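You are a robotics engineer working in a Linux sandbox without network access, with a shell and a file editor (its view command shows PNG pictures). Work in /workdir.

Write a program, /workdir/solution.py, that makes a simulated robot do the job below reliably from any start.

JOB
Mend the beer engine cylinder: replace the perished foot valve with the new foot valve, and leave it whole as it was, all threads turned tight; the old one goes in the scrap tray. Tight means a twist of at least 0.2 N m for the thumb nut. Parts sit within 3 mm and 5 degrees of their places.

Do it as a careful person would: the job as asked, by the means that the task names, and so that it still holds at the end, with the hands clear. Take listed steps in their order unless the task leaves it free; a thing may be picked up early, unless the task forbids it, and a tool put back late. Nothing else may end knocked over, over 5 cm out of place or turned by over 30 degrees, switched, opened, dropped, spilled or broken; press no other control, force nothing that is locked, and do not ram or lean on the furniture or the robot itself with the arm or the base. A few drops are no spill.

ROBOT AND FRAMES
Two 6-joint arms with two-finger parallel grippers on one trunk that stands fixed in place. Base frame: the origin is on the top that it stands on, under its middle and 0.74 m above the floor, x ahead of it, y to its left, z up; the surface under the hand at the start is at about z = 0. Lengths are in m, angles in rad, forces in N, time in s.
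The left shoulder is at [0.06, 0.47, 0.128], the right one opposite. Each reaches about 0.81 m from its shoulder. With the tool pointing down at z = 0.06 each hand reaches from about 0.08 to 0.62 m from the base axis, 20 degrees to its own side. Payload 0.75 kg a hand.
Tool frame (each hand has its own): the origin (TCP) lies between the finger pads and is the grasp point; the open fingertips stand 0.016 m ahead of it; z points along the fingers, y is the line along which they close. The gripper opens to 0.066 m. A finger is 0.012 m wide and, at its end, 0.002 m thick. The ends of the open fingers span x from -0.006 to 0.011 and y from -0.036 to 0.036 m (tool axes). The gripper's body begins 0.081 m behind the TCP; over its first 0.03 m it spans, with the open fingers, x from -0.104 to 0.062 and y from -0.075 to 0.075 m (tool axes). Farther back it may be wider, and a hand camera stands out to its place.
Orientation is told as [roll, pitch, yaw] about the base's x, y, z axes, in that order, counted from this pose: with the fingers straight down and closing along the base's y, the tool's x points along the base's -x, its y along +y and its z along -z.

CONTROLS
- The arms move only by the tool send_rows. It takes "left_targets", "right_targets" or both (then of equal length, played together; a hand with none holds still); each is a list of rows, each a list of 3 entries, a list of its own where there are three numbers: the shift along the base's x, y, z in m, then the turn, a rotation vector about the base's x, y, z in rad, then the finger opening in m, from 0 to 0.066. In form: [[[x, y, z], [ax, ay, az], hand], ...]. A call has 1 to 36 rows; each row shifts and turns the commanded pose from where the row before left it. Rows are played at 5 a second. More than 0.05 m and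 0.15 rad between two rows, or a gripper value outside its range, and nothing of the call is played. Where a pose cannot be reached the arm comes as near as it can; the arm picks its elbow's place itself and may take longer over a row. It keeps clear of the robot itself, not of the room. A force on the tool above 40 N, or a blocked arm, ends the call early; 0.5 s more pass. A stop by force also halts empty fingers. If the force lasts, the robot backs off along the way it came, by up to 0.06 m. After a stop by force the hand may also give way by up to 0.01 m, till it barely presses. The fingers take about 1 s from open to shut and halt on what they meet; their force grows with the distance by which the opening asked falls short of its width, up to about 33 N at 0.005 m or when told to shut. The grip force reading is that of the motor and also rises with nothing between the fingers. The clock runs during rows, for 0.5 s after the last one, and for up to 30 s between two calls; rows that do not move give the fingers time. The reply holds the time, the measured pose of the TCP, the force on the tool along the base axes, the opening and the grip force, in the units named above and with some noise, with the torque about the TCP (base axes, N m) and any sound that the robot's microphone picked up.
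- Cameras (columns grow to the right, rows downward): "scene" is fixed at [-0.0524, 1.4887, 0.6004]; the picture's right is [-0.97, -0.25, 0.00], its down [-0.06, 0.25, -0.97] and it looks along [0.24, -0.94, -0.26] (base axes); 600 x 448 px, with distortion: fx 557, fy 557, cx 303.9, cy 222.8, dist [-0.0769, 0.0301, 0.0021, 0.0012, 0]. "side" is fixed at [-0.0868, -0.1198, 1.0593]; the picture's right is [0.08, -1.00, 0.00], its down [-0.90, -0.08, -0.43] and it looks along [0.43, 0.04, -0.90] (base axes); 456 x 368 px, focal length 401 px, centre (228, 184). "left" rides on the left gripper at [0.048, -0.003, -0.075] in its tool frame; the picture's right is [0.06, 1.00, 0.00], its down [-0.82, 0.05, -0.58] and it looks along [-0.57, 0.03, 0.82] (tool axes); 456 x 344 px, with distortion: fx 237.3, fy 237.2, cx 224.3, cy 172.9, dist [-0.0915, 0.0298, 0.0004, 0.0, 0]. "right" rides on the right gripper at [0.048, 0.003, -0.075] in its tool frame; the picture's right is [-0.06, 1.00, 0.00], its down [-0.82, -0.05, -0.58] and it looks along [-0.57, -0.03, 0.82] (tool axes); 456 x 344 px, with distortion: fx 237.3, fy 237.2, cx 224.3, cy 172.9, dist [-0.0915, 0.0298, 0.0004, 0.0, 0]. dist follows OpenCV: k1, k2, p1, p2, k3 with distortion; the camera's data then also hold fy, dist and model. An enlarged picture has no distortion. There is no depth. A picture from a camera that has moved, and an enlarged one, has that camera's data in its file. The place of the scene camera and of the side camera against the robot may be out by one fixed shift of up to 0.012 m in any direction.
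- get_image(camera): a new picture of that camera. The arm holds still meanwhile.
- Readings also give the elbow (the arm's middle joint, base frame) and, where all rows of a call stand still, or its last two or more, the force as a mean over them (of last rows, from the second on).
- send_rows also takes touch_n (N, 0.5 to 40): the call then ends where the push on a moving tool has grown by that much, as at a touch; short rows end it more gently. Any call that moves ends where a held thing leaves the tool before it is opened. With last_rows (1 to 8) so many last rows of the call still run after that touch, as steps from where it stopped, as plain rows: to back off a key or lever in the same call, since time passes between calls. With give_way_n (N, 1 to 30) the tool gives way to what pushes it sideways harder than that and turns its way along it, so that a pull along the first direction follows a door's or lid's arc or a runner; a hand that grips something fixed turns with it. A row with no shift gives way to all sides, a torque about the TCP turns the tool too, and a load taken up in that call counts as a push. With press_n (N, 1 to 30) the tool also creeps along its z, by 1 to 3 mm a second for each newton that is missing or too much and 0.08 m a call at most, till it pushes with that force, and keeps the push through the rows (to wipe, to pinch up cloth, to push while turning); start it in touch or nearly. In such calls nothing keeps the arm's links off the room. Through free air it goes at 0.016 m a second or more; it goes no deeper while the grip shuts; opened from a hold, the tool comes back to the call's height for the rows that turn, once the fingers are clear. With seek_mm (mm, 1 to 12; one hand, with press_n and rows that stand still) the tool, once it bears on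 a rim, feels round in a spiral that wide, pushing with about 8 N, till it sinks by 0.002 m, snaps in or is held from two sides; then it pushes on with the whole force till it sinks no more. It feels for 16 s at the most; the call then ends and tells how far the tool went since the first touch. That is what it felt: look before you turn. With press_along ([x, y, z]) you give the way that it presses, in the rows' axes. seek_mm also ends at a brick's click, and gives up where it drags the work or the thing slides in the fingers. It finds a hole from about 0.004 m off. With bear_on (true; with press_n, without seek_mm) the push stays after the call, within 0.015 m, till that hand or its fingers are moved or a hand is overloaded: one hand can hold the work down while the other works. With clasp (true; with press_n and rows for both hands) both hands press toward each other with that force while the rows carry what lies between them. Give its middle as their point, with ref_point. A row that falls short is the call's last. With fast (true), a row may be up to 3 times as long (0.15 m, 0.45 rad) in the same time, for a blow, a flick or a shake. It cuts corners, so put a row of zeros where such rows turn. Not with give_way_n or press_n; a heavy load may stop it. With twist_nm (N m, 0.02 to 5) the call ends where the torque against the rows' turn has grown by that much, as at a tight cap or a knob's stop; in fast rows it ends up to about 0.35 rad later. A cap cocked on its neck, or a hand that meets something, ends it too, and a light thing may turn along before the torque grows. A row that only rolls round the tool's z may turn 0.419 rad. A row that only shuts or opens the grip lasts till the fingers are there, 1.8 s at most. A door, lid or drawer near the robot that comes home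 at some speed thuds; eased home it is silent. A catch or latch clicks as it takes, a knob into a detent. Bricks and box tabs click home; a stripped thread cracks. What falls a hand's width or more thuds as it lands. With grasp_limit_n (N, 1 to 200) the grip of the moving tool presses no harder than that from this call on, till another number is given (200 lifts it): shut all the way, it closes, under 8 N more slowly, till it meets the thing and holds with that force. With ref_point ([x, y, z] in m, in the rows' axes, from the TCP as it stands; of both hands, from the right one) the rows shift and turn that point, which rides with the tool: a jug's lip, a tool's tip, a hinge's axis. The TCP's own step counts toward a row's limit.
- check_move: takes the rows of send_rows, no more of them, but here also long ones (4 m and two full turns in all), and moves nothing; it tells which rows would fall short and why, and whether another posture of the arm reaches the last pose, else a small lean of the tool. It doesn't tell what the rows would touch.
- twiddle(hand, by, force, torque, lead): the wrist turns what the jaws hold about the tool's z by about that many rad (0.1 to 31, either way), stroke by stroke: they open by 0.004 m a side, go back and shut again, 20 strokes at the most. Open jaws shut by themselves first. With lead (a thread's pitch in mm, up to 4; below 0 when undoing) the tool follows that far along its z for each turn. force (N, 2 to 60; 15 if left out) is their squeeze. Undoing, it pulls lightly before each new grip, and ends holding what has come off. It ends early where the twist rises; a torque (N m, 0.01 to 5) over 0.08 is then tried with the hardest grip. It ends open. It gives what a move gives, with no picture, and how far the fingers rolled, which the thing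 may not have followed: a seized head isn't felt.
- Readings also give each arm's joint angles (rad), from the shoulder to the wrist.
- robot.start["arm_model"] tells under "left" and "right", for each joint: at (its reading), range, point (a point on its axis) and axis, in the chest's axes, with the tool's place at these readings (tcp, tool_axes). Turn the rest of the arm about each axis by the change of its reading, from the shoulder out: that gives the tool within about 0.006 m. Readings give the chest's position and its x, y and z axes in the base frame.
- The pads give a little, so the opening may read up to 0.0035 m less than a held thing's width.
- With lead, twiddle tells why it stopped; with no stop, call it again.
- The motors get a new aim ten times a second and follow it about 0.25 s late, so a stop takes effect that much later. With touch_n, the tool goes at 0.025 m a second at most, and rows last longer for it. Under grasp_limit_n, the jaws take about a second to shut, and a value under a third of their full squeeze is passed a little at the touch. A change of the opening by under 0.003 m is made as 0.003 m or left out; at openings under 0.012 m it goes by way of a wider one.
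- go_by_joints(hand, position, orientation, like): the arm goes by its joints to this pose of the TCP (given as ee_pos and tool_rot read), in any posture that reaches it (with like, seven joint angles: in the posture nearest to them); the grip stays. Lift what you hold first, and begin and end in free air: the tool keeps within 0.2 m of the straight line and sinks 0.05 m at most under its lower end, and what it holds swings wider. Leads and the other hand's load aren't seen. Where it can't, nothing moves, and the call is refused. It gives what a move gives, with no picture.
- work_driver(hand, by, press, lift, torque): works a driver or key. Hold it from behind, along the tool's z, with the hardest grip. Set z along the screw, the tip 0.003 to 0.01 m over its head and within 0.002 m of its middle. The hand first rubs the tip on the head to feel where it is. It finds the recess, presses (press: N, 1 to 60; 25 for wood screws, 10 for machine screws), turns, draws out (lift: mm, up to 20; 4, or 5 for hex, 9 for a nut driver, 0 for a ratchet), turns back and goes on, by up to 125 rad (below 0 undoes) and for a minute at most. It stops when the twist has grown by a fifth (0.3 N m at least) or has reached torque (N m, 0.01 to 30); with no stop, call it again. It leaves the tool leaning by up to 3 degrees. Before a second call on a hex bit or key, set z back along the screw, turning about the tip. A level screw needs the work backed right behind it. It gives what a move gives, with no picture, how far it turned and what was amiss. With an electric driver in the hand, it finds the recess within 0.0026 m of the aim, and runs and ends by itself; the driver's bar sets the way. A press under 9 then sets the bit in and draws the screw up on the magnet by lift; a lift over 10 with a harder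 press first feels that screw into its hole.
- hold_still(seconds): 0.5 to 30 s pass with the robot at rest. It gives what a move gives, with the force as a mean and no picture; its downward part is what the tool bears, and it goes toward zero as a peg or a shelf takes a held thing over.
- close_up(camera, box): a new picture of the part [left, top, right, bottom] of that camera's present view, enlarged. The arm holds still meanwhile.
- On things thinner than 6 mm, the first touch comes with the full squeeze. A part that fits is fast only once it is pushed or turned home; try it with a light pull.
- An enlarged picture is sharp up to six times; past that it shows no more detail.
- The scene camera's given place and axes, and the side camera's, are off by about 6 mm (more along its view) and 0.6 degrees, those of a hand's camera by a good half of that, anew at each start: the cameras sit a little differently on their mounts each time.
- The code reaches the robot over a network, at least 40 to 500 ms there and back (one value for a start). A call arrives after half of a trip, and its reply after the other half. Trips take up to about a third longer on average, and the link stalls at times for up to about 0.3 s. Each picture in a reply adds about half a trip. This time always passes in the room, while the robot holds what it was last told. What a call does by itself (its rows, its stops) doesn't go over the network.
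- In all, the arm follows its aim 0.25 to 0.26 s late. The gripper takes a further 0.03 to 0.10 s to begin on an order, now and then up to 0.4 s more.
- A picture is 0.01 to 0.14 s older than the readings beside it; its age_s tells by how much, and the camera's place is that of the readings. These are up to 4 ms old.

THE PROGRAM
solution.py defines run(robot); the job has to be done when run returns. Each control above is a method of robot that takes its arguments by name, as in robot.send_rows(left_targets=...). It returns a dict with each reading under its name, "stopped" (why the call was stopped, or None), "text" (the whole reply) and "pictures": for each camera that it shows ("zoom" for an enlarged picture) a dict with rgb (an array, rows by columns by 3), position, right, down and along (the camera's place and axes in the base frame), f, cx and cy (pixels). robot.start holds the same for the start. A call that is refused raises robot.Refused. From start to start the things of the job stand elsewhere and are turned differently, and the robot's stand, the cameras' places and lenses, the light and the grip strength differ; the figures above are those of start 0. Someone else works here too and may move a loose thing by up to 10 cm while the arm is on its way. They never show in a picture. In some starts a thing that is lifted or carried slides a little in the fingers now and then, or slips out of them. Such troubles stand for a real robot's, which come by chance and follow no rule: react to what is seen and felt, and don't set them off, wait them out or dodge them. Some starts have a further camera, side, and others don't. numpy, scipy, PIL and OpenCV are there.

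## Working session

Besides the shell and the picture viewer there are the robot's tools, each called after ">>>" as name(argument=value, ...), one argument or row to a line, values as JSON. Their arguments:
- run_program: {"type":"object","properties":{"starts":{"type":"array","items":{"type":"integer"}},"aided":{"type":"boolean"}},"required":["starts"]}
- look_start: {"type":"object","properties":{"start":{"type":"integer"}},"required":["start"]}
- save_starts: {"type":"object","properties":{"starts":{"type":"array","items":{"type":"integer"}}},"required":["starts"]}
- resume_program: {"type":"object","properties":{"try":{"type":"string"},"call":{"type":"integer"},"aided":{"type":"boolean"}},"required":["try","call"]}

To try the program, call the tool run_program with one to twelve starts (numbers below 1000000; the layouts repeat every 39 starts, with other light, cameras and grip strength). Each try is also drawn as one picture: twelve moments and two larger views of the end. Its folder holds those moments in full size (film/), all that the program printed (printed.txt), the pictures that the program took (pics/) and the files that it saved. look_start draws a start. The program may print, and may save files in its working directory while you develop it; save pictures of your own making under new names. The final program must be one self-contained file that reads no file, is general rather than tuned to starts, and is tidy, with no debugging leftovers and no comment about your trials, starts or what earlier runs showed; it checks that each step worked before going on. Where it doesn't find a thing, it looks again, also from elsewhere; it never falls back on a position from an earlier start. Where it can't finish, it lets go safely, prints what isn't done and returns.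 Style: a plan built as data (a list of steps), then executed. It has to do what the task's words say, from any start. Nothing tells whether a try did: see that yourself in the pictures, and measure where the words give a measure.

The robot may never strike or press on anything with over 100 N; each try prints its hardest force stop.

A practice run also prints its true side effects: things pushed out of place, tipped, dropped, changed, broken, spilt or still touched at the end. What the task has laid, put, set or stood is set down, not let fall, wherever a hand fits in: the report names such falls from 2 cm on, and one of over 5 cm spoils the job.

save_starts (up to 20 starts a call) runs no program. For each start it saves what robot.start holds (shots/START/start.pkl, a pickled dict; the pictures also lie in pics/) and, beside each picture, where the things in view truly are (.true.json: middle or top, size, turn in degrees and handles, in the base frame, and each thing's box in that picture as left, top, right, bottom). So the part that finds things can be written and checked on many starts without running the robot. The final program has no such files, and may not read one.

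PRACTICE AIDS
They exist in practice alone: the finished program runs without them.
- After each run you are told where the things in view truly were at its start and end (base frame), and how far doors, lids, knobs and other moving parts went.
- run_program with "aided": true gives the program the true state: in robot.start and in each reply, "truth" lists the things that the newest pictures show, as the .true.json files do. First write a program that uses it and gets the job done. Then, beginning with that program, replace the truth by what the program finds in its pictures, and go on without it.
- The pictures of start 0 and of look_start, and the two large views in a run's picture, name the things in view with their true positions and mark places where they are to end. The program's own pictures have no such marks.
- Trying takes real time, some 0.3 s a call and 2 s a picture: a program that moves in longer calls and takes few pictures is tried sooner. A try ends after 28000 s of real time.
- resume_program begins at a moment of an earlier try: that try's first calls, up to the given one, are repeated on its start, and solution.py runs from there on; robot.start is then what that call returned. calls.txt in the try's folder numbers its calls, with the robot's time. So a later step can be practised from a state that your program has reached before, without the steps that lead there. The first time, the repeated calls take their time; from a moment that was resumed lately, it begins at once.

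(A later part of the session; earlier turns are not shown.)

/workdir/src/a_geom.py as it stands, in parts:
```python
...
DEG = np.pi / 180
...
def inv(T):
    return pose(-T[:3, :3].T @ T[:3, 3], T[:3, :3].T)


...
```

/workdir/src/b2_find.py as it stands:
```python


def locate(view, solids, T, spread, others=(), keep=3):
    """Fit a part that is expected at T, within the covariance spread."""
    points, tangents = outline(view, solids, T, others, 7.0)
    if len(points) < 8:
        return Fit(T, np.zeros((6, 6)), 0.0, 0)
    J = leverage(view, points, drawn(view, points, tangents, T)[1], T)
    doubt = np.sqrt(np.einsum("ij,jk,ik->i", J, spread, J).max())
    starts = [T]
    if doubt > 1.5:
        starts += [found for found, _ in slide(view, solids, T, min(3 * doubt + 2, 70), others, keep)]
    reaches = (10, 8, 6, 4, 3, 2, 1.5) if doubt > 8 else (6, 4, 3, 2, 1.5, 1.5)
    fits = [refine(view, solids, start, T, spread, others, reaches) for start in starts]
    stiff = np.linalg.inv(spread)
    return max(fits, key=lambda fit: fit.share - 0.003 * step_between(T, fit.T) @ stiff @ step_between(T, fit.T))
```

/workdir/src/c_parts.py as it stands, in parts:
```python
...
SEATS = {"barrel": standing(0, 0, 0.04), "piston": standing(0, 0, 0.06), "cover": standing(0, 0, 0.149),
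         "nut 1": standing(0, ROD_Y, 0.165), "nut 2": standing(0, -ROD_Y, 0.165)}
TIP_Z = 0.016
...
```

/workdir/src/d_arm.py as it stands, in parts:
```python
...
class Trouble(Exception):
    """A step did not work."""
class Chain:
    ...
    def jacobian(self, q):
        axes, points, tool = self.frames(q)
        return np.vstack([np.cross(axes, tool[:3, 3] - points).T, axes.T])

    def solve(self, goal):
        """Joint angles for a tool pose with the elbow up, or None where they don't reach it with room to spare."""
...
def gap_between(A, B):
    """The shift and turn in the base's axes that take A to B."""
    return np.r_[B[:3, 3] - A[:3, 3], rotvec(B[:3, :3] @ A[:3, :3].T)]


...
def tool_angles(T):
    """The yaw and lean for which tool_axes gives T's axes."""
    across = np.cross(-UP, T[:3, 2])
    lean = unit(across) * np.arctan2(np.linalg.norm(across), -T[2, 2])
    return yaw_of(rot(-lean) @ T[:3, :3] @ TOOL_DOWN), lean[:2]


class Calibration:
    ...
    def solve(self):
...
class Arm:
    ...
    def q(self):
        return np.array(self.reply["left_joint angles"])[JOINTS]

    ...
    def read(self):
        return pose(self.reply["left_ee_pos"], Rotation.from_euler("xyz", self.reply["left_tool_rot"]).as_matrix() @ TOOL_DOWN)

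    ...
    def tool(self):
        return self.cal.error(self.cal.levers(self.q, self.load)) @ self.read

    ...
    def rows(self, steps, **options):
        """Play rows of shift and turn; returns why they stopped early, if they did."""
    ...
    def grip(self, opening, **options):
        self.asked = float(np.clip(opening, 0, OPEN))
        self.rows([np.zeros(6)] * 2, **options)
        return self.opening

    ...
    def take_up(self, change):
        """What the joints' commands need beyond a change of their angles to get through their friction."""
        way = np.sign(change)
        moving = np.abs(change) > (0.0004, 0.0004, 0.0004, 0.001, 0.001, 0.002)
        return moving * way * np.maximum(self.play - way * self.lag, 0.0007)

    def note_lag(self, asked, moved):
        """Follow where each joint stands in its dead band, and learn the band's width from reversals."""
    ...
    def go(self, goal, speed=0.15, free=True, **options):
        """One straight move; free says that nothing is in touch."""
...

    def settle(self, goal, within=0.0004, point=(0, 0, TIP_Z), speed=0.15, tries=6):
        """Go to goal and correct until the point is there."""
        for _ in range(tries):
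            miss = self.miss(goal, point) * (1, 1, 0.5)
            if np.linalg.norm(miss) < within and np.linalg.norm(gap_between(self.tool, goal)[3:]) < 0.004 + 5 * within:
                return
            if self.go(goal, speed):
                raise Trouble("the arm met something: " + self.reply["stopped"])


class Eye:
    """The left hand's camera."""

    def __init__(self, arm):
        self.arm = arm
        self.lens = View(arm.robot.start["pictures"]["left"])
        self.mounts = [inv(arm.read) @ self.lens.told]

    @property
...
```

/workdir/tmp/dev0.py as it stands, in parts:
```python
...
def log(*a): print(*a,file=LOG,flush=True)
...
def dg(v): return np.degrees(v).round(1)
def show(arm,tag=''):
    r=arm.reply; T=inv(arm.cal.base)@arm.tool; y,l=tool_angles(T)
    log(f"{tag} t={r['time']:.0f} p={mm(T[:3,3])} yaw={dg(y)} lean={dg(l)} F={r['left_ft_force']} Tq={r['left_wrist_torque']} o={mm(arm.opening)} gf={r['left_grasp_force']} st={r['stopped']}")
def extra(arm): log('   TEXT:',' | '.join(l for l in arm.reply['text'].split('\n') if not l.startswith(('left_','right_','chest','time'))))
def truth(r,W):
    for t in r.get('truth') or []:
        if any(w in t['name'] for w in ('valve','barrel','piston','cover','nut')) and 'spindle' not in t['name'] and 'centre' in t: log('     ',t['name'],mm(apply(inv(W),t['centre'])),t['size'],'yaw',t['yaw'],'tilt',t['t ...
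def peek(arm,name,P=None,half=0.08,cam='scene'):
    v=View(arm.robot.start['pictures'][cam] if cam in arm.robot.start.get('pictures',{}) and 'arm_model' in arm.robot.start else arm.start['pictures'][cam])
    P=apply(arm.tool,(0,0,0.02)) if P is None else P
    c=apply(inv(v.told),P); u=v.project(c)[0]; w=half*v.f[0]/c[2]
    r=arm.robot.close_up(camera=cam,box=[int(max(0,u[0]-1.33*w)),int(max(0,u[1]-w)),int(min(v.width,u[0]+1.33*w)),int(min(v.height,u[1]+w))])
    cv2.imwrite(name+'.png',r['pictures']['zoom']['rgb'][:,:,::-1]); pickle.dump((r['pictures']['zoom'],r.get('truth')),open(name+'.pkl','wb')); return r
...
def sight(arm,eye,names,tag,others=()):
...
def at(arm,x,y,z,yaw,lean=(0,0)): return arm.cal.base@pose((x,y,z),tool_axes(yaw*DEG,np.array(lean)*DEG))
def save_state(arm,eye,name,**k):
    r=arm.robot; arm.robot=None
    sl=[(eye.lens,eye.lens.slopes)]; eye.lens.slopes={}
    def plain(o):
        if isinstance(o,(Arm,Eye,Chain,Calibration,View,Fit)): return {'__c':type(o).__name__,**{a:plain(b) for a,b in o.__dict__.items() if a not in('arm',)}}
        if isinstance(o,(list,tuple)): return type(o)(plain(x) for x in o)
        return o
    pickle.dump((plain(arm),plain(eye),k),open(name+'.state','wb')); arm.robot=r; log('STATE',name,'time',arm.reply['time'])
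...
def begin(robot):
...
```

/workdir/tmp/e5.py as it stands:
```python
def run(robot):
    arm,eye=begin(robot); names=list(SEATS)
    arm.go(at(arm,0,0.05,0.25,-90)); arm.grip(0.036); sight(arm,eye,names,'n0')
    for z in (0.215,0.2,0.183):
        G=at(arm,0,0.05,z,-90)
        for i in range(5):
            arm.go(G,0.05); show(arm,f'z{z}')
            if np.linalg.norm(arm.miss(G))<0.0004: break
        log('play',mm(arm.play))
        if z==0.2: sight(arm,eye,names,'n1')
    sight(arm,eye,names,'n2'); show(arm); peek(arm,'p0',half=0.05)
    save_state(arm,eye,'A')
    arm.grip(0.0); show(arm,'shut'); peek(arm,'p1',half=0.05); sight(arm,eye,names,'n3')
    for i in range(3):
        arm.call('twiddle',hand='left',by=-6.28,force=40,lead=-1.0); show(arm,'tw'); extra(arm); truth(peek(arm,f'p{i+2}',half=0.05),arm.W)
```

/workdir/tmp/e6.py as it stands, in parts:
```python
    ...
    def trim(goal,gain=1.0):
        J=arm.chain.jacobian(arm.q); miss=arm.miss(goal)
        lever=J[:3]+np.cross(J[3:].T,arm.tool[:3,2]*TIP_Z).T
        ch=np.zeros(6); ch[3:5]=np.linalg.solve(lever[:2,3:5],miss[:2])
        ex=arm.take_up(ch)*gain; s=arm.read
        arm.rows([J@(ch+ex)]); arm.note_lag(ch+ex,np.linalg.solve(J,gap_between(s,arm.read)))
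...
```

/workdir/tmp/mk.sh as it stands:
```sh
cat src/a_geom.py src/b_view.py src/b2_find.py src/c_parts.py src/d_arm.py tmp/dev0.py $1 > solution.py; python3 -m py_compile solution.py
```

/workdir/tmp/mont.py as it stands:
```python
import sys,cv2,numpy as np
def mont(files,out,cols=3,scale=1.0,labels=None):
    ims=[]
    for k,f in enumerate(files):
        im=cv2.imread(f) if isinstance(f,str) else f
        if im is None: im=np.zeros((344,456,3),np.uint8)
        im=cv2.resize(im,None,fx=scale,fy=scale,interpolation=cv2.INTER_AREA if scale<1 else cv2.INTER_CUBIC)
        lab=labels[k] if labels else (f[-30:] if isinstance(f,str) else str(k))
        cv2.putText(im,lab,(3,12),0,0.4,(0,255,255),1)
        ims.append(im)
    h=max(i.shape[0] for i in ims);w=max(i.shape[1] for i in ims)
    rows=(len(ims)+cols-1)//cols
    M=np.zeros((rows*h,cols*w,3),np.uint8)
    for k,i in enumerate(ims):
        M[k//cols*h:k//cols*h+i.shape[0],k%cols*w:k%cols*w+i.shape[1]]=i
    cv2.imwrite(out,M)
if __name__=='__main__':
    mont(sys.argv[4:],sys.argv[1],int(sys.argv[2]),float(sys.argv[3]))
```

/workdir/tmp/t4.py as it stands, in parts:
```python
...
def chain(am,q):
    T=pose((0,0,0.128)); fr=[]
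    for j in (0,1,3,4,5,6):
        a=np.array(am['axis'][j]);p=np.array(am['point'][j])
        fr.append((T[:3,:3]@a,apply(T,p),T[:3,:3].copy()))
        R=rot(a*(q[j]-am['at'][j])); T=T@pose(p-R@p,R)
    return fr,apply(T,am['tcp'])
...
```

```bash
cd /workdir && python3 tmp/mont.py tmp/m.png 3 1.3 runs/003_start0/a*.png runs/003_start0/b*.png runs/003_start0/c1.png; cat runs/008_start3/log.txt; cat runs/008_start3/calls.txt | tail -30
```

```text
s0 sight share 0.74 500 tool surprise [ 2.9 -8.7 -3.3] [ 4.  -0.6 -2.5]
s1 sight share 0.73 530 tool surprise [0.2 0.2 0.2] [-0.   0.3 -0.1]
s2 sight share 0.76 502 tool surprise [-0.8  1.4 -0.6] [ 0.2 -0.2 -0.1]
fc fingers 0.92 176 [ 0.1 -0.3 -1.5] [ 0.2 -0.1  0.1]
s3 sight share 0.69 527 tool surprise [ 0.7 -0.4  0.5] [-0.1 -0.1 -0. ]
cal [-0.2  0.  -0.5  4.2 -0.4  1.6  0.  -0.   0.8  0.3] [ 0.1 -0.3 -0.2] [-0.6 -2.2  2.2] [0.1 0.3 0.1] [-2.8 -8.7] -1.0
n0 sight share 0.76 320 tool surprise [-0.4 -0.1  0.7] [-0.  0.  0.]
z0.215 t=19 p=[ -1.3  51.8 210.9] yaw=-89.6 lean=[0.6 0.4] F=[0.5, 0.4, 1.8] Tq=[0.07, 0.01, -0.03] o=36.1 gf=0.1 st=None
z0.215 t=20 p=[ -0.4  48.6 214.8] yaw=-90.0 lean=[-0.2  0.1] F=[0.9, -0.6, -1.9] Tq=[0.01, 0.03, 0.06] o=36.1 gf=0.1 st=None
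z0.215 t=21 p=[  1.4  52.  215.7] yaw=-89.8 lean=[ 0.2 -0.1] F=[1.1, -2.8, 0.7] Tq=[-0.02, -0.01, 0.01] o=36.1 gf=0.1 st=None
z0.215 t=22 p=[ -0.3  49.9 214.2] yaw=-89.8 lean=[ 0.  -0.1] F=[0.1, 0.1, 1.1] Tq=[-0.01, -0.03, -0.04] o=36.1 gf=0.2 st=None
z0.215 t=23 p=[ -0.   49.9 213.8] yaw=-89.9 lean=[-0.1  0.3] F=[-2.3, 1.5, -0.7] Tq=[0.04, -0.02, 0.04] o=36.1 gf=0.1 st=None
play [5.  8.  7.3 2.1 1.2 2.9]
z0.2 t=24 p=[  0.7  51.9 199.9] yaw=-89.8 lean=[0.1 0.1] F=[-0.1, -0.1, 1.4] Tq=[-0.02, 0.06, 0.07] o=36.1 gf=0.1 st=None
z0.2 t=24 p=[  1.8  49.8 199.8] yaw=-90.0 lean=[0.2 0.1] F=[-1.6, 4.0, -1.4] Tq=[-0.03, 0.01, -0.04] o=36.1 gf=0.0 st=None
z0.2 t=25 p=[  0.1  50.  200.3] yaw=-90.2 lean=[-0.1 -0.1] F=[2.5, -1.9, 1.1] Tq=[0.05, -0.01, -0.01] o=36.1 gf=0.0 st=None
play [5.7 7.6 5.8 2.2 1.2 2.9]
n1 sight share 0.74 301 tool surprise [-0.1 -0.3  0. ] [-0. -0. -0.]
z0.183 t=26 p=[  0.1  50.8 183.6] yaw=-89.8 lean=[-0.2 -0.3] F=[-0.3, -0.5, 2.5] Tq=[0.03, 0.0, 0.0] o=36.1 gf=0.1 st=None
z0.183 t=27 p=[ -0.8  49.9 181.9] yaw=-90.0 lean=[0.3 0.4] F=[-1.8, 2.0, -1.1] Tq=[0.0, -0.04, 0.02] o=36.1 gf=0.0 st=None
z0.183 t=28 p=[ -0.7  49.7 184.5] yaw=-90.1 lean=[-0.3 -0.2] F=[1.4, -2.4, 0.3] Tq=[-0.01, 0.02, 0.07] o=36.1 gf=0.1 st=None
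z0.183 t=29 p=[  0.3  50.5 181.9] yaw=-90.1 lean=[0.3 0.1] F=[-2.0, 2.0, -0.6] Tq=[-0.01, -0.01, -0.04] o=35.9 gf=0.2 st=None
z0.183 t=30 p=[  0.3  49.4 182.7] yaw=-90.1 lean=[-0. -0.] F=[2.0, 0.2, -1.1] Tq=[0.04, -0.01, -0.05] o=36.1 gf=0.1 st=None
play [6.3 7.1 5.3 1.8 1.  3.1]
n2 sight share 0.71 305 tool surprise [-0.1  0.   0.1] [-0.  0. -0.]
 t=30 p=[  0.3  49.3 182.7] yaw=-90.1 lean=[ 0. -0.] F=[2.0, 0.2, -1.1] Tq=[0.04, -0.01, -0.05] o=36.1 gf=0.1 st=None
STATE A time 29.7
shut t=31 p=[ -0.3  49.3 182.9] yaw=-90.1 lean=[0.1 0.1] F=[2.4, 0.4, -0.9] Tq=[0.02, 0.06, -0.05] o=24.4 gf=32.9 st=None
n3 sight share 0.71 286 tool surprise [ 0.  -0.1  0.2] [-0.  -0.  -0.1]
tw t=114 p=[  2.6  50.7 186.6] yaw=-5.0 lean=[-1.5  0. ] F=[-0.4, 2.6, 3.2] Tq=[-0.2, 0.0, -0.02] o=65.3 gf=0.1 st=None
   TEXT: fingers rolled: -4.643 | strokes: 4
      foot valve [-57.  117.6  17. ] [0.028, 0.028, 0.034] yaw 22.0 tilt 0
      steel barrel [ 0. -0. 98.] [0.056, 0.056, 0.115] yaw -83.0 tilt 0
      piston [ -0.1  -1.  136. ] [0.049, 0.049, 0.152] yaw -71.0 tilt 1
      top cover [ -0.1  -1.  165. ] [0.126, 0.058, 0.032] yaw -83.0 tilt 0
      thumb nut [  0.3  50.2 173. ] [0.026, 0.026, 0.014] yaw 177.0 tilt 0
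      thumb nut [ -0.3 -50.2 172. ] [0.026, 0.026, 0.014] yaw -84.0 tilt 0
tw t=153 p=[  2.1  50.4 186.3] yaw=-7.5 lean=[-1.4 -0.5] F=[0.2, -0.5, -0.9] Tq=[0.01, 0.01, 0.02] o=38.3 gf=0.2 st=None
   TEXT: fingers rolled: -6.283 | strokes: 4
      foot valve [-57.  117.6  17. ] [0.028, 0.028, 0.034] yaw 22.0 tilt 0
      steel barrel [ 0. -0. 98.] [0.056, 0.056, 0.115] yaw -83.0 tilt 0
      piston [  1.   -0.1 136. ] [0.049, 0.049, 0.152] yaw -71.0 tilt 0
      top cover [  0.  -0. 165.] [0.126, 0.058, 0.032] yaw -83.0 tilt 0
      thumb nut [  0.3  50.2 174. ] [0.026, 0.026, 0.014] yaw 172.0 tilt 0
      thumb nut [ -0.3 -50.2 172. ] [0.026, 0.026, 0.014] yaw -84.0 tilt 0
tw t=192 p=[  0.7  50.6 187.2] yaw=-10.2 lean=[-1.5 -0.6] F=[0.0, 0.5, 0.1] Tq=[-0.02, 0.0, 0.0] o=37.8 gf=0.0 st=None
   TEXT: fingers rolled: -6.283 | strokes: 4
      foot valve [-57.  117.6  17. ] [0.028, 0.028, 0.034] yaw 22.0 tilt 0
      steel barrel [ 0. -0. 98.] [0.056, 0.056, 0.115] yaw -83.0 tilt 0
      piston [  1.   -0.1 136. ] [0.049, 0.049, 0.152] yaw -71.0 tilt 0
      top cover [  0.  -0. 165.] [0.126, 0.058, 0.032] yaw -83.0 tilt 0
      thumb nut [  0.3  50.2 175. ] [0.026, 0.026, 0.014] yaw 164.0 tilt 0
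      thumb nut [ -0.3 -50.2 172. ] [0.026, 0.026, 0.014] yaw -84.0 tilt 0
10 14.4 s send_rows
11 14.5 s close_up
12 16.3 s send_rows
13 17.7 s send_rows
14 17.8 s close_up
15 19.4 s send_rows
16 20.1 s send_rows
17 20.9 s send_rows
18 21.9 s send_rows
19 22.7 s send_rows
20 23.7 s send_rows
21 24.5 s send_rows
22 25.3 s send_rows
23 25.3 s close_up
24 26.5 s send_rows
25 27.3 s send_rows
26 28.1 s send_rows
27 28.9 s send_rows
28 29.7 s send_rows
29 29.8 s close_up
30 30.0 s close_up
31 31.4 s send_rows
32 31.5 s close_up
33 31.6 s close_up
34 114.4 s twiddle
35 114.5 s close_up
36 153.2 s twiddle
37 153.3 s close_up
38 191.8 s twiddle
39 191.8 s close_up
```

View /workdir/tmp/m.png

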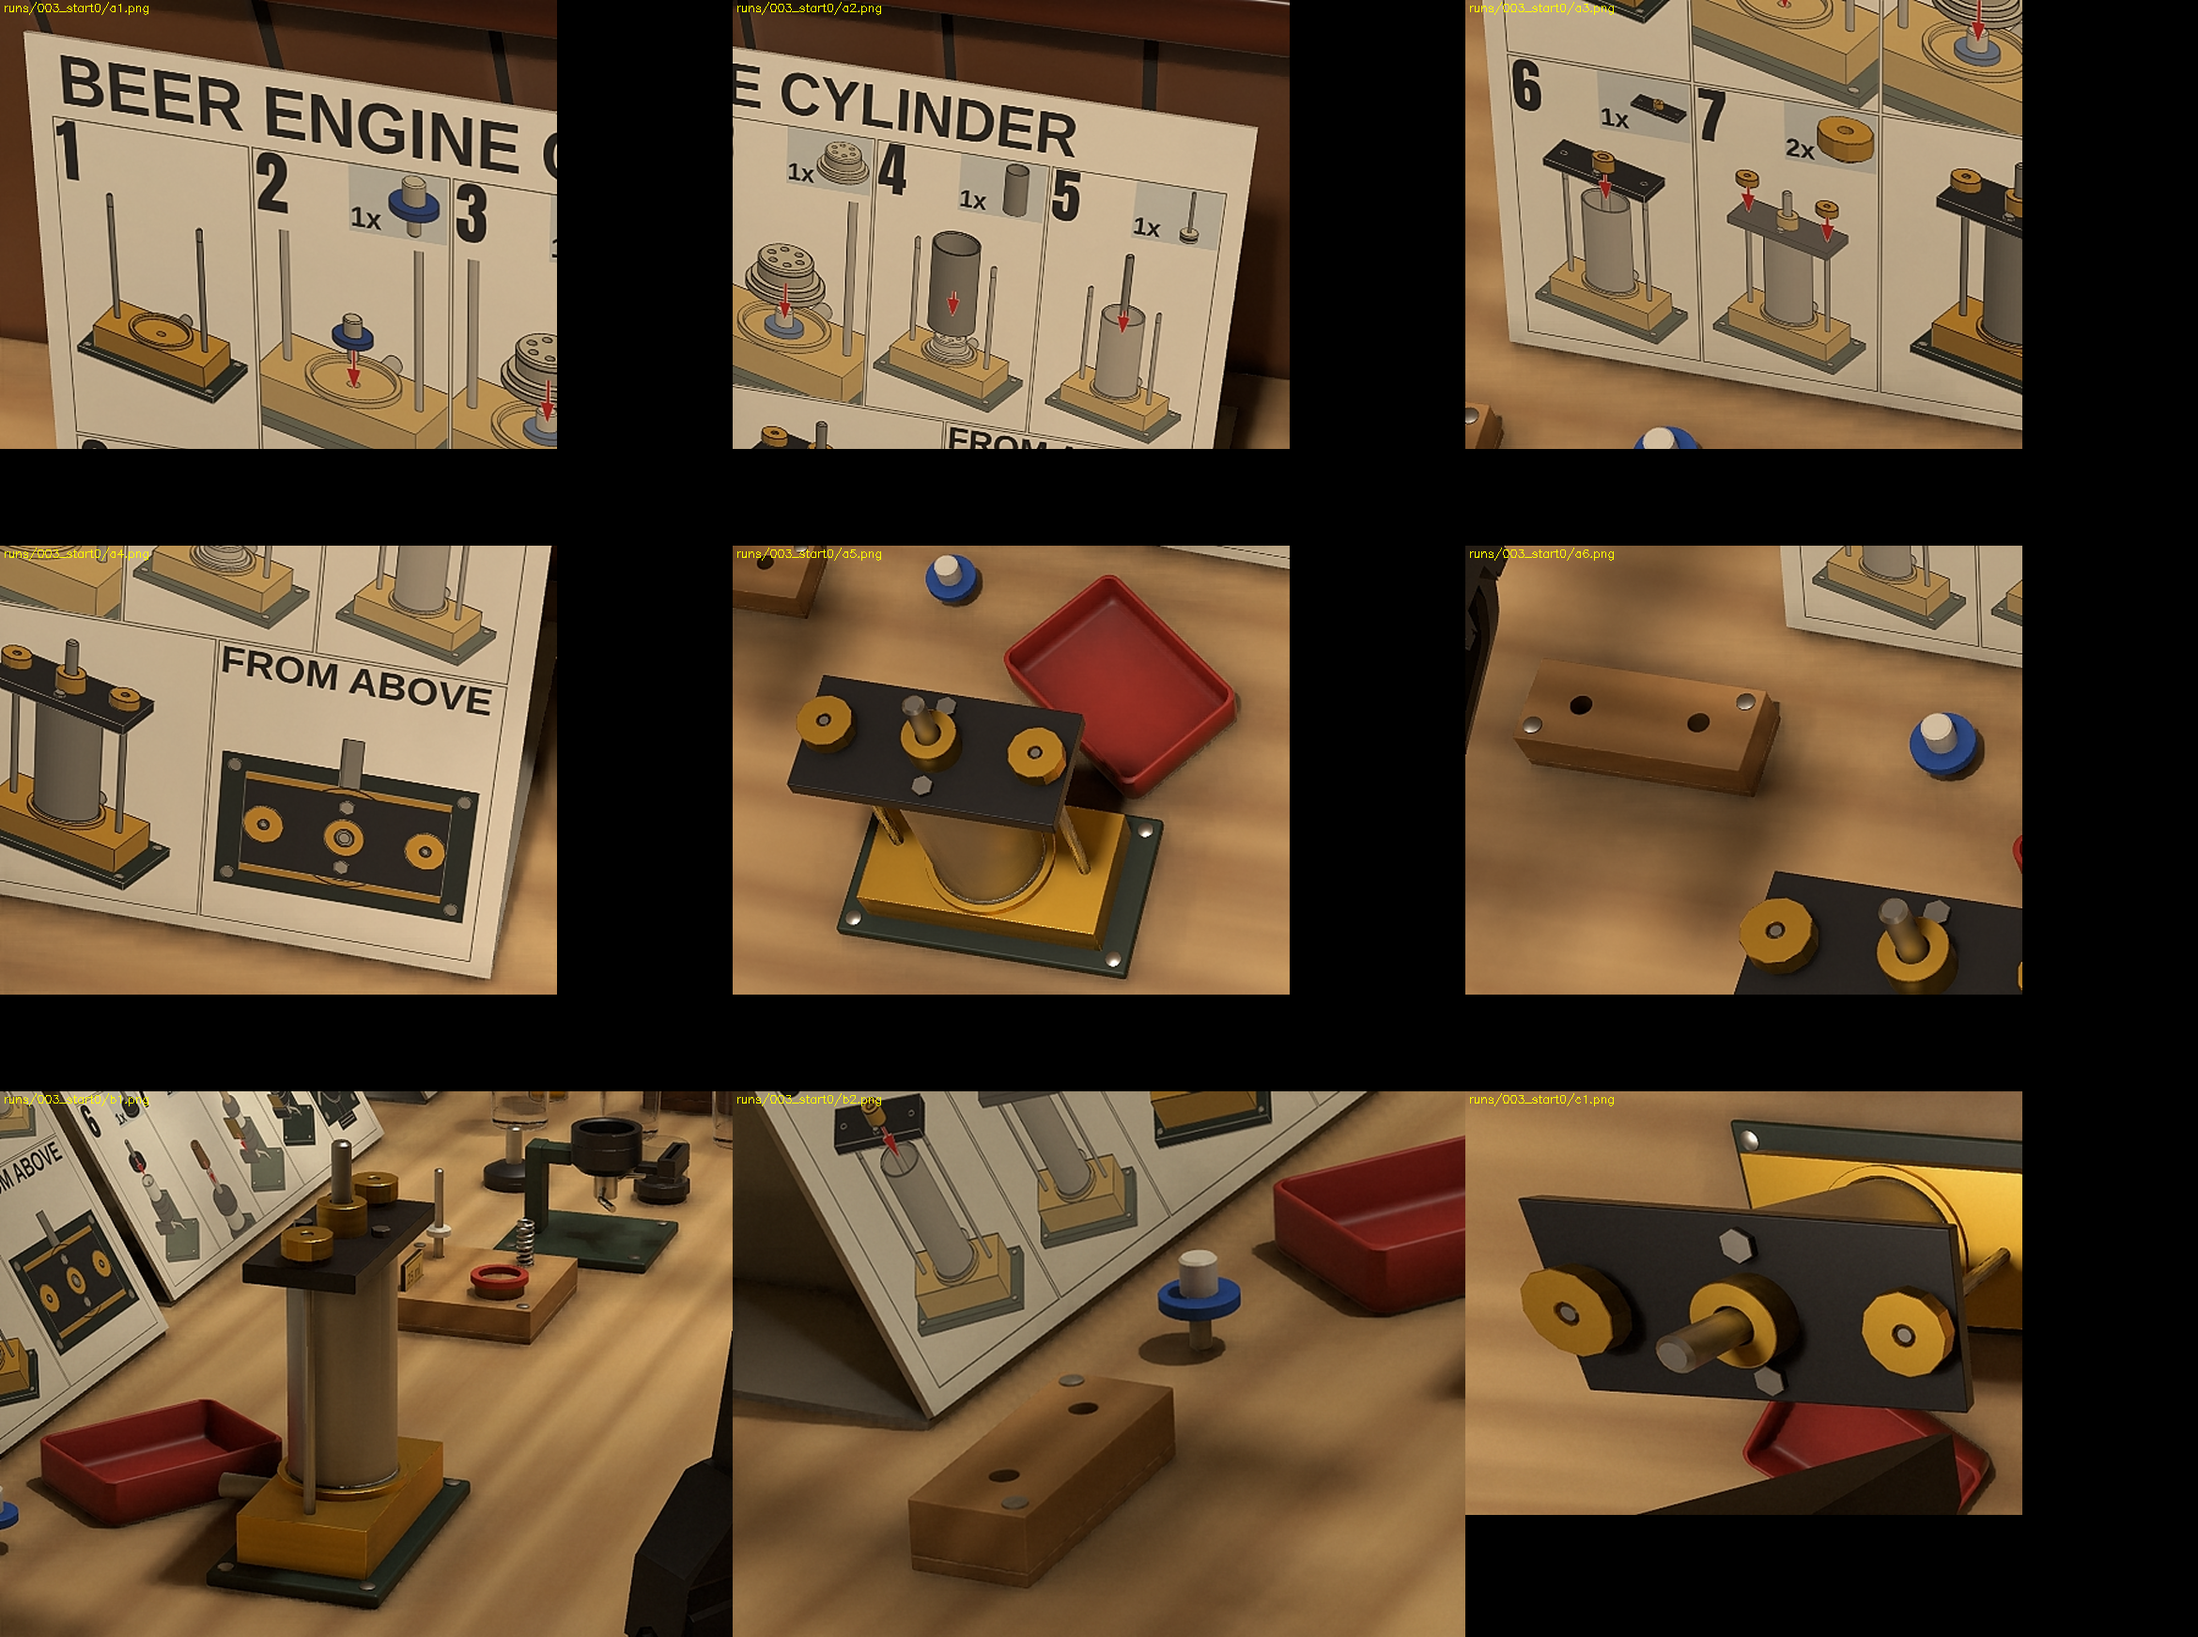

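```bash
cd /workdir && python3 - <<'EOF'
s=open('src/d_arm.py').read()
a=s.index('    def settle(self'); b=s.index('class Eye')
s=s[:a]+'''    def trim(self, goal, point):
        """Bring the point over its goal with the wrist alone, whose joints have the least friction."""
        J, start = self.chain.jacobian(self.q), self.read
        lever = np.vstack([(J[:3] + np.cross(J[3:].T, self.tool[:3, :3] @ point).T)[:2], J[5]])
        change = np.zeros(6)
        change[3:] = np.linalg.solve(lever[:, 3:], np.r_[self.miss(goal, point)[:2], gap_between(self.tool, goal)[5]])
        asked = np.clip(change, -0.03, 0.03) + self.take_up(change)
        stopped = self.rows([J @ asked])
        self.note_lag(asked, np.linalg.solve(J, gap_between(start, self.read)))
        return stopped

    def settle(self, goal, within=0.0004, point=(0, 0, TIP_Z), speed=0.15, height=0.0015):
        """Go to goal and correct until the point is over its place."""
        for attempt in range(8):
            miss, turn = self.miss(goal, point), gap_between(self.tool, goal)[3:]
            if attempt < 4 and (np.hypot(*miss[:2]) > 0.002 or abs(miss[2]) > height or np.hypot(*turn[:2]) > 0.9 * DEG):
                stopped = self.go(goal, speed)
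            elif np.hypot(*miss[:2]) > within or abs(turn[2]) > 0.002 + 8 * within:
                stopped = self.trim(goal, point)
            else:
                return
            if stopped:
                raise Trouble("the arm met something: " + stopped)

    def roll(self, angle, shift=(0, 0, 0), rate=0.41, **options):
        """Turn the wrist alone; a positive angle turns clockwise, seen from above."""
        n = int(np.ceil(abs(angle) / rate))
        axis = self.read[:3, 2]
        return self.rows([np.r_[np.array(shift) / n, axis * angle / n]] * n, **options)


'''+s[b:]
open('src/d_arm.py','w').write(s)
EOF
cat > tmp/e7.py <<'EOF'
def run(robot):
    arm,eye=begin(robot); names=list(SEATS)
    arm.go(at(arm,0,0.05,0.25,-90)); arm.grip(0.034); sight(arm,eye,names,'n0')
    arm.settle(at(arm,0,0.05,0.205,-90)); show(arm,'over'); sight(arm,eye,names,'n1')
    arm.roll(arm.q[5]*-1+2.7); show(arm,'wound'); log(arm.q, arm.chain.axes[5])
    y=dg(tool_angles(inv(arm.cal.base)@arm.tool)[0])
    for i in range(12):
        y=dg(tool_angles(inv(arm.cal.base)@arm.tool)[0])
        arm.settle(at(arm,0,0.05,0.185+0.00086*i,y),0.0007,speed=0.05); show(arm,f'{i} at')
        arm.grip(0.0); show(arm,'shut'); z0=arm.tool[2,3]
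        try: arm.roll(-5.4,(0,0,0.001))
        except Exception as e: log('ERR',e); break
        show(arm,'turned'); log(arm.q)
        arm.rows([np.r_[0,0,0.004,0,0,0]]*2); show(arm,'pulled')
        truth(peek(arm,f'p{i}',half=0.05),arm.W)
        if arm.tool[2,3]-z0>0.005: log('OFF'); break
        arm.rows([np.r_[0,0,-0.006,0,0,0]]); show(arm,'eased')
        arm.grip(0.034); show(arm,'open'); arm.roll(5.4)
    save_state(arm,eye,'B')
EOF
sed -i 's/^def truth(r,W):/def truth(r,W,only=("valve","barrel","piston","cover","nut")):/; s/for w in (.valve.,.barrel.,.piston.,.cover.,.nut.))/for w in only)/' tmp/dev0.py; sed -i "s/half=0.05),arm.W)/half=0.05),arm.W,('nut',))/" tmp/e7.py; sh tmp/mk.sh tmp/e7.py
```

```text
(no output)
```

>>> run_program(
  starts=[3],
  aided=true,
)

```text
start 3: the program crashed; ended at 27 s after 24 calls; force stops 0; side effects: none; picture: runs/010_start3/film.png
truly, at the start (base frame, m): foot valve middle [0.226, 0.297, 0.017], turned 22.0 degrees; steel barrel middle [0.295, 0.186, 0.097], turned -84.0 degrees; piston middle [0.295, 0.186, 0.136], turned -84.0 degrees; top cover middle [0.295, 0.186, 0.165], turned -84.0 degrees; thumb nut middle [0.29, 0.236, 0.172], turned -84.0 degrees; thumb nut middle [0.3, 0.136, 0.172], turned -84.0 degrees; scrap tray top [0.375, 0.03, 0.004], turned -129.0 degrees; tasting glass middle [0.342, -0.619, 0.035], turned 96.0 degrees; tasting glass middle [0.43, -0.609, 0.035], turned 96.0 degrees; tasting glass middle [0.517, -0.6, 0.035], turned 96.0 degrees; coil spring middle [0.355, -0.21, 0.037], turned 96.0 degrees; valve spindle middle [0.413, -0.204, 0.043], turned 96.0 degrees; red miniature middle [0.525, -0.684, 0.053], turned -84.0 degrees; leaflet middle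 [0.591, 0.177, 0.133], turned -87.0 degrees; sealing ring middle [0.349, -0.152, 0.033], turned 96.0 degrees
truly, at the end (base frame, m): foot valve middle [0.226, 0.297, 0.017], turned 22.0 degrees; steel barrel middle [0.295, 0.186, 0.097], turned -84.0 degrees; piston middle [0.295, 0.186, 0.136], turned -84.0 degrees; top cover middle [0.295, 0.186, 0.165], turned -84.0 degrees; thumb nut middle [0.29, 0.236, 0.172], turned -84.0 degrees; thumb nut middle [0.3, 0.136, 0.172], turned -84.0 degrees; scrap tray top [0.375, 0.03, 0.004], turned -129.0 degrees; scrap tray middle [0.375, 0.03, 0.013], turned -129.0 degrees; leaflet middle [0.591, 0.177, 0.133], turned -87.0 degrees; tasting glass middle [0.342, -0.619, 0.035], turned 96.0 degrees; tasting glass middle [0.43, -0.609, 0.035], turned 96.0 degrees; tasting glass middle [0.517, -0.6, 0.035], turned 96.0 degrees; coil spring middle [0.355, -0.21, 0.037], turned 96.0 degrees; valve spindle middle [0.413, -0.204, 0.043], turned 96.0 degrees; red miniature middle [0.525, -0.684, 0.053], turned -84.0 degrees; sealing ring middle [0.349, -0.152, 0.033], turned 96.0 degrees
Traceback (most recent call last):
  File "solution.py", line 781, in run
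    arm.settle(at(arm,0,0.05,0.185+0.00086*i,y),0.0007,speed=0.05); show(arm,f'{i} at')
    ~~~~~~~~~~^^^^^^^^^^^^^^^^^^^^^^^^^^^^^^^^^^^^^^^^^^^^^^^^^^^^
  File "solution.py", line 634, in settle
    stopped = self.go(goal, speed)
  File "solution.py", line 591, in go
    raise Trouble("the arm does not reach there")
<run_path>.Trouble: the arm does not reach there
```

```bash
cd /workdir && tail -5 runs/010_start3/log.txt; python3 -c "
import pickle,numpy as np
s=pickle.load(open('shots/3/start.pkl','rb')); m=s['arm_model']['left']; print(np.round(m['range'],2)); print(np.round(m['axis'],2)); print(np.round(m['point'],3), m['at'])"
```

```text
n0 sight share 0.76 318 tool surprise [-0.4 -0.2  0.7] [-0.  0.  0.]
over t=25 p=[ -0.4  50.1 205.9] yaw=-90.5 lean=[0.2 0.2] F=[0.1, -0.4, -0.6] Tq=[0.02, -0.02, 0.06] o=34.1 gf=0.1 st=None
n1 sight share 0.75 303 tool surprise [-0.1 -0.1 -0. ] [-0.  -0.  -0.1]
wound t=27 p=[  0.1  51.2 210.4] yaw=136.2 lean=[1.2 2.8] F=[-1.1, 2.8, -1.3] Tq=[-0.04, 0.0, 0.04] o=34.1 gf=0.1 st=None
[ 0.803 -0.056  1.705 -0.051  1.553 -3.049] [ 0.0145 -0.009   0.9999]
[[-3.05  3.05]
 [-1.82  1.22]
 [ 0.    0.  ]
 [ 0.03  3.11]
 [-3.05  3.05]
 [-1.83  2.2 ]
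 [-3.05  3.05]]
[[ 0.    0.   -1.  ]
 [ 0.58  0.82  0.  ]
 [ 0.    0.    0.  ]
 [ 0.58  0.82  0.  ]
 [-0.77  0.55 -0.33]
 [ 0.58  0.81 -0.  ]
 [ 0.01 -0.01  1.  ]]
[[ 0.06   0.47  -0.048]
 [ 0.06   0.47   0.   ]
 [ 0.06   0.47   0.   ]
 [ 0.042  0.483  0.305]
 [ 0.196  0.374  0.372]
 [ 0.273  0.319  0.405]
 [ 0.271  0.32   0.3  ]] [0.61802, -0.26826, 0.00017, 1.49976, 0.00122, 1.92719, 0.6161]
```

```bash
cd /workdir && sed -i 's/arm.roll(arm.q\[5\]\*-1+2.7)/arm.roll(arm.q[5]+2.7)/; s/arm.grip(0.034); show(arm,.open.); arm.roll(5.4)/arm.grip(0.034); show(arm,"open"); arm.roll(arm.q[5]+2.7)/' tmp/e7.py && sh tmp/mk.sh tmp/e7.py
```

```text
(no output)
```

>>> run_program(
  starts=[3],
  aided=true,
)

```text
start 3: the program ran to its end; ended at 189 s after 150 calls; force stops 0; side effects: none; picture: runs/011_start3/film.png
truly, at the start (base frame, m): foot valve middle [0.226, 0.297, 0.017], turned 22.0 degrees; steel barrel middle [0.295, 0.186, 0.097], turned -84.0 degrees; piston middle [0.295, 0.186, 0.136], turned -84.0 degrees; top cover middle [0.295, 0.186, 0.165], turned -84.0 degrees; thumb nut middle [0.29, 0.236, 0.172], turned -84.0 degrees; thumb nut middle [0.3, 0.136, 0.172], turned -84.0 degrees; scrap tray top [0.375, 0.03, 0.004], turned -129.0 degrees; tasting glass middle [0.342, -0.619, 0.035], turned 96.0 degrees; tasting glass middle [0.43, -0.609, 0.035], turned 96.0 degrees; tasting glass middle [0.517, -0.6, 0.035], turned 96.0 degrees; coil spring middle [0.355, -0.21, 0.037], turned 96.0 degrees; valve spindle middle [0.413, -0.204, 0.043], turned 96.0 degrees; red miniature middle [0.525, -0.684, 0.053], turned -84.0 degrees; leaflet middle [0.591, 0.177, 0.133], turned -87.0 degrees; sealing ring middle [0.349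, -0.152, 0.033], turned 96.0 degrees
truly, at the end (base frame, m): foot valve middle [0.226, 0.297, 0.017], turned 22.0 degrees; steel barrel middle [0.295, 0.186, 0.098], turned -84.0 degrees; piston middle [0.295, 0.186, 0.136], turned -84.0 degrees; top cover middle [0.295, 0.186, 0.165], turned -84.0 degrees; thumb nut middle [0.29, 0.236, 0.178], turned 118.0 degrees; thumb nut middle [0.3, 0.136, 0.172], turned -84.0 degrees; scrap tray top [0.375, 0.03, 0.004], turned -129.0 degrees; scrap tray middle [0.375, 0.03, 0.013], turned -129.0 degrees; leaflet middle [0.591, 0.177, 0.133], turned -87.0 degrees; tasting glass middle [0.342, -0.619, 0.035], turned 96.0 degrees; tasting glass middle [0.43, -0.609, 0.035], turned 96.0 degrees; tasting glass middle [0.517, -0.6, 0.035], turned 96.0 degrees; coil spring middle [0.355, -0.21, 0.037], turned 96.0 degrees; valve spindle middle [0.413, -0.204, 0.043], turned 96.0 degrees; red miniature middle [0.525, -0.684, 0.053], turned -84.0 degrees; sealing ring middle [0.349, -0.152, 0.033], turned 96.0 degrees
```

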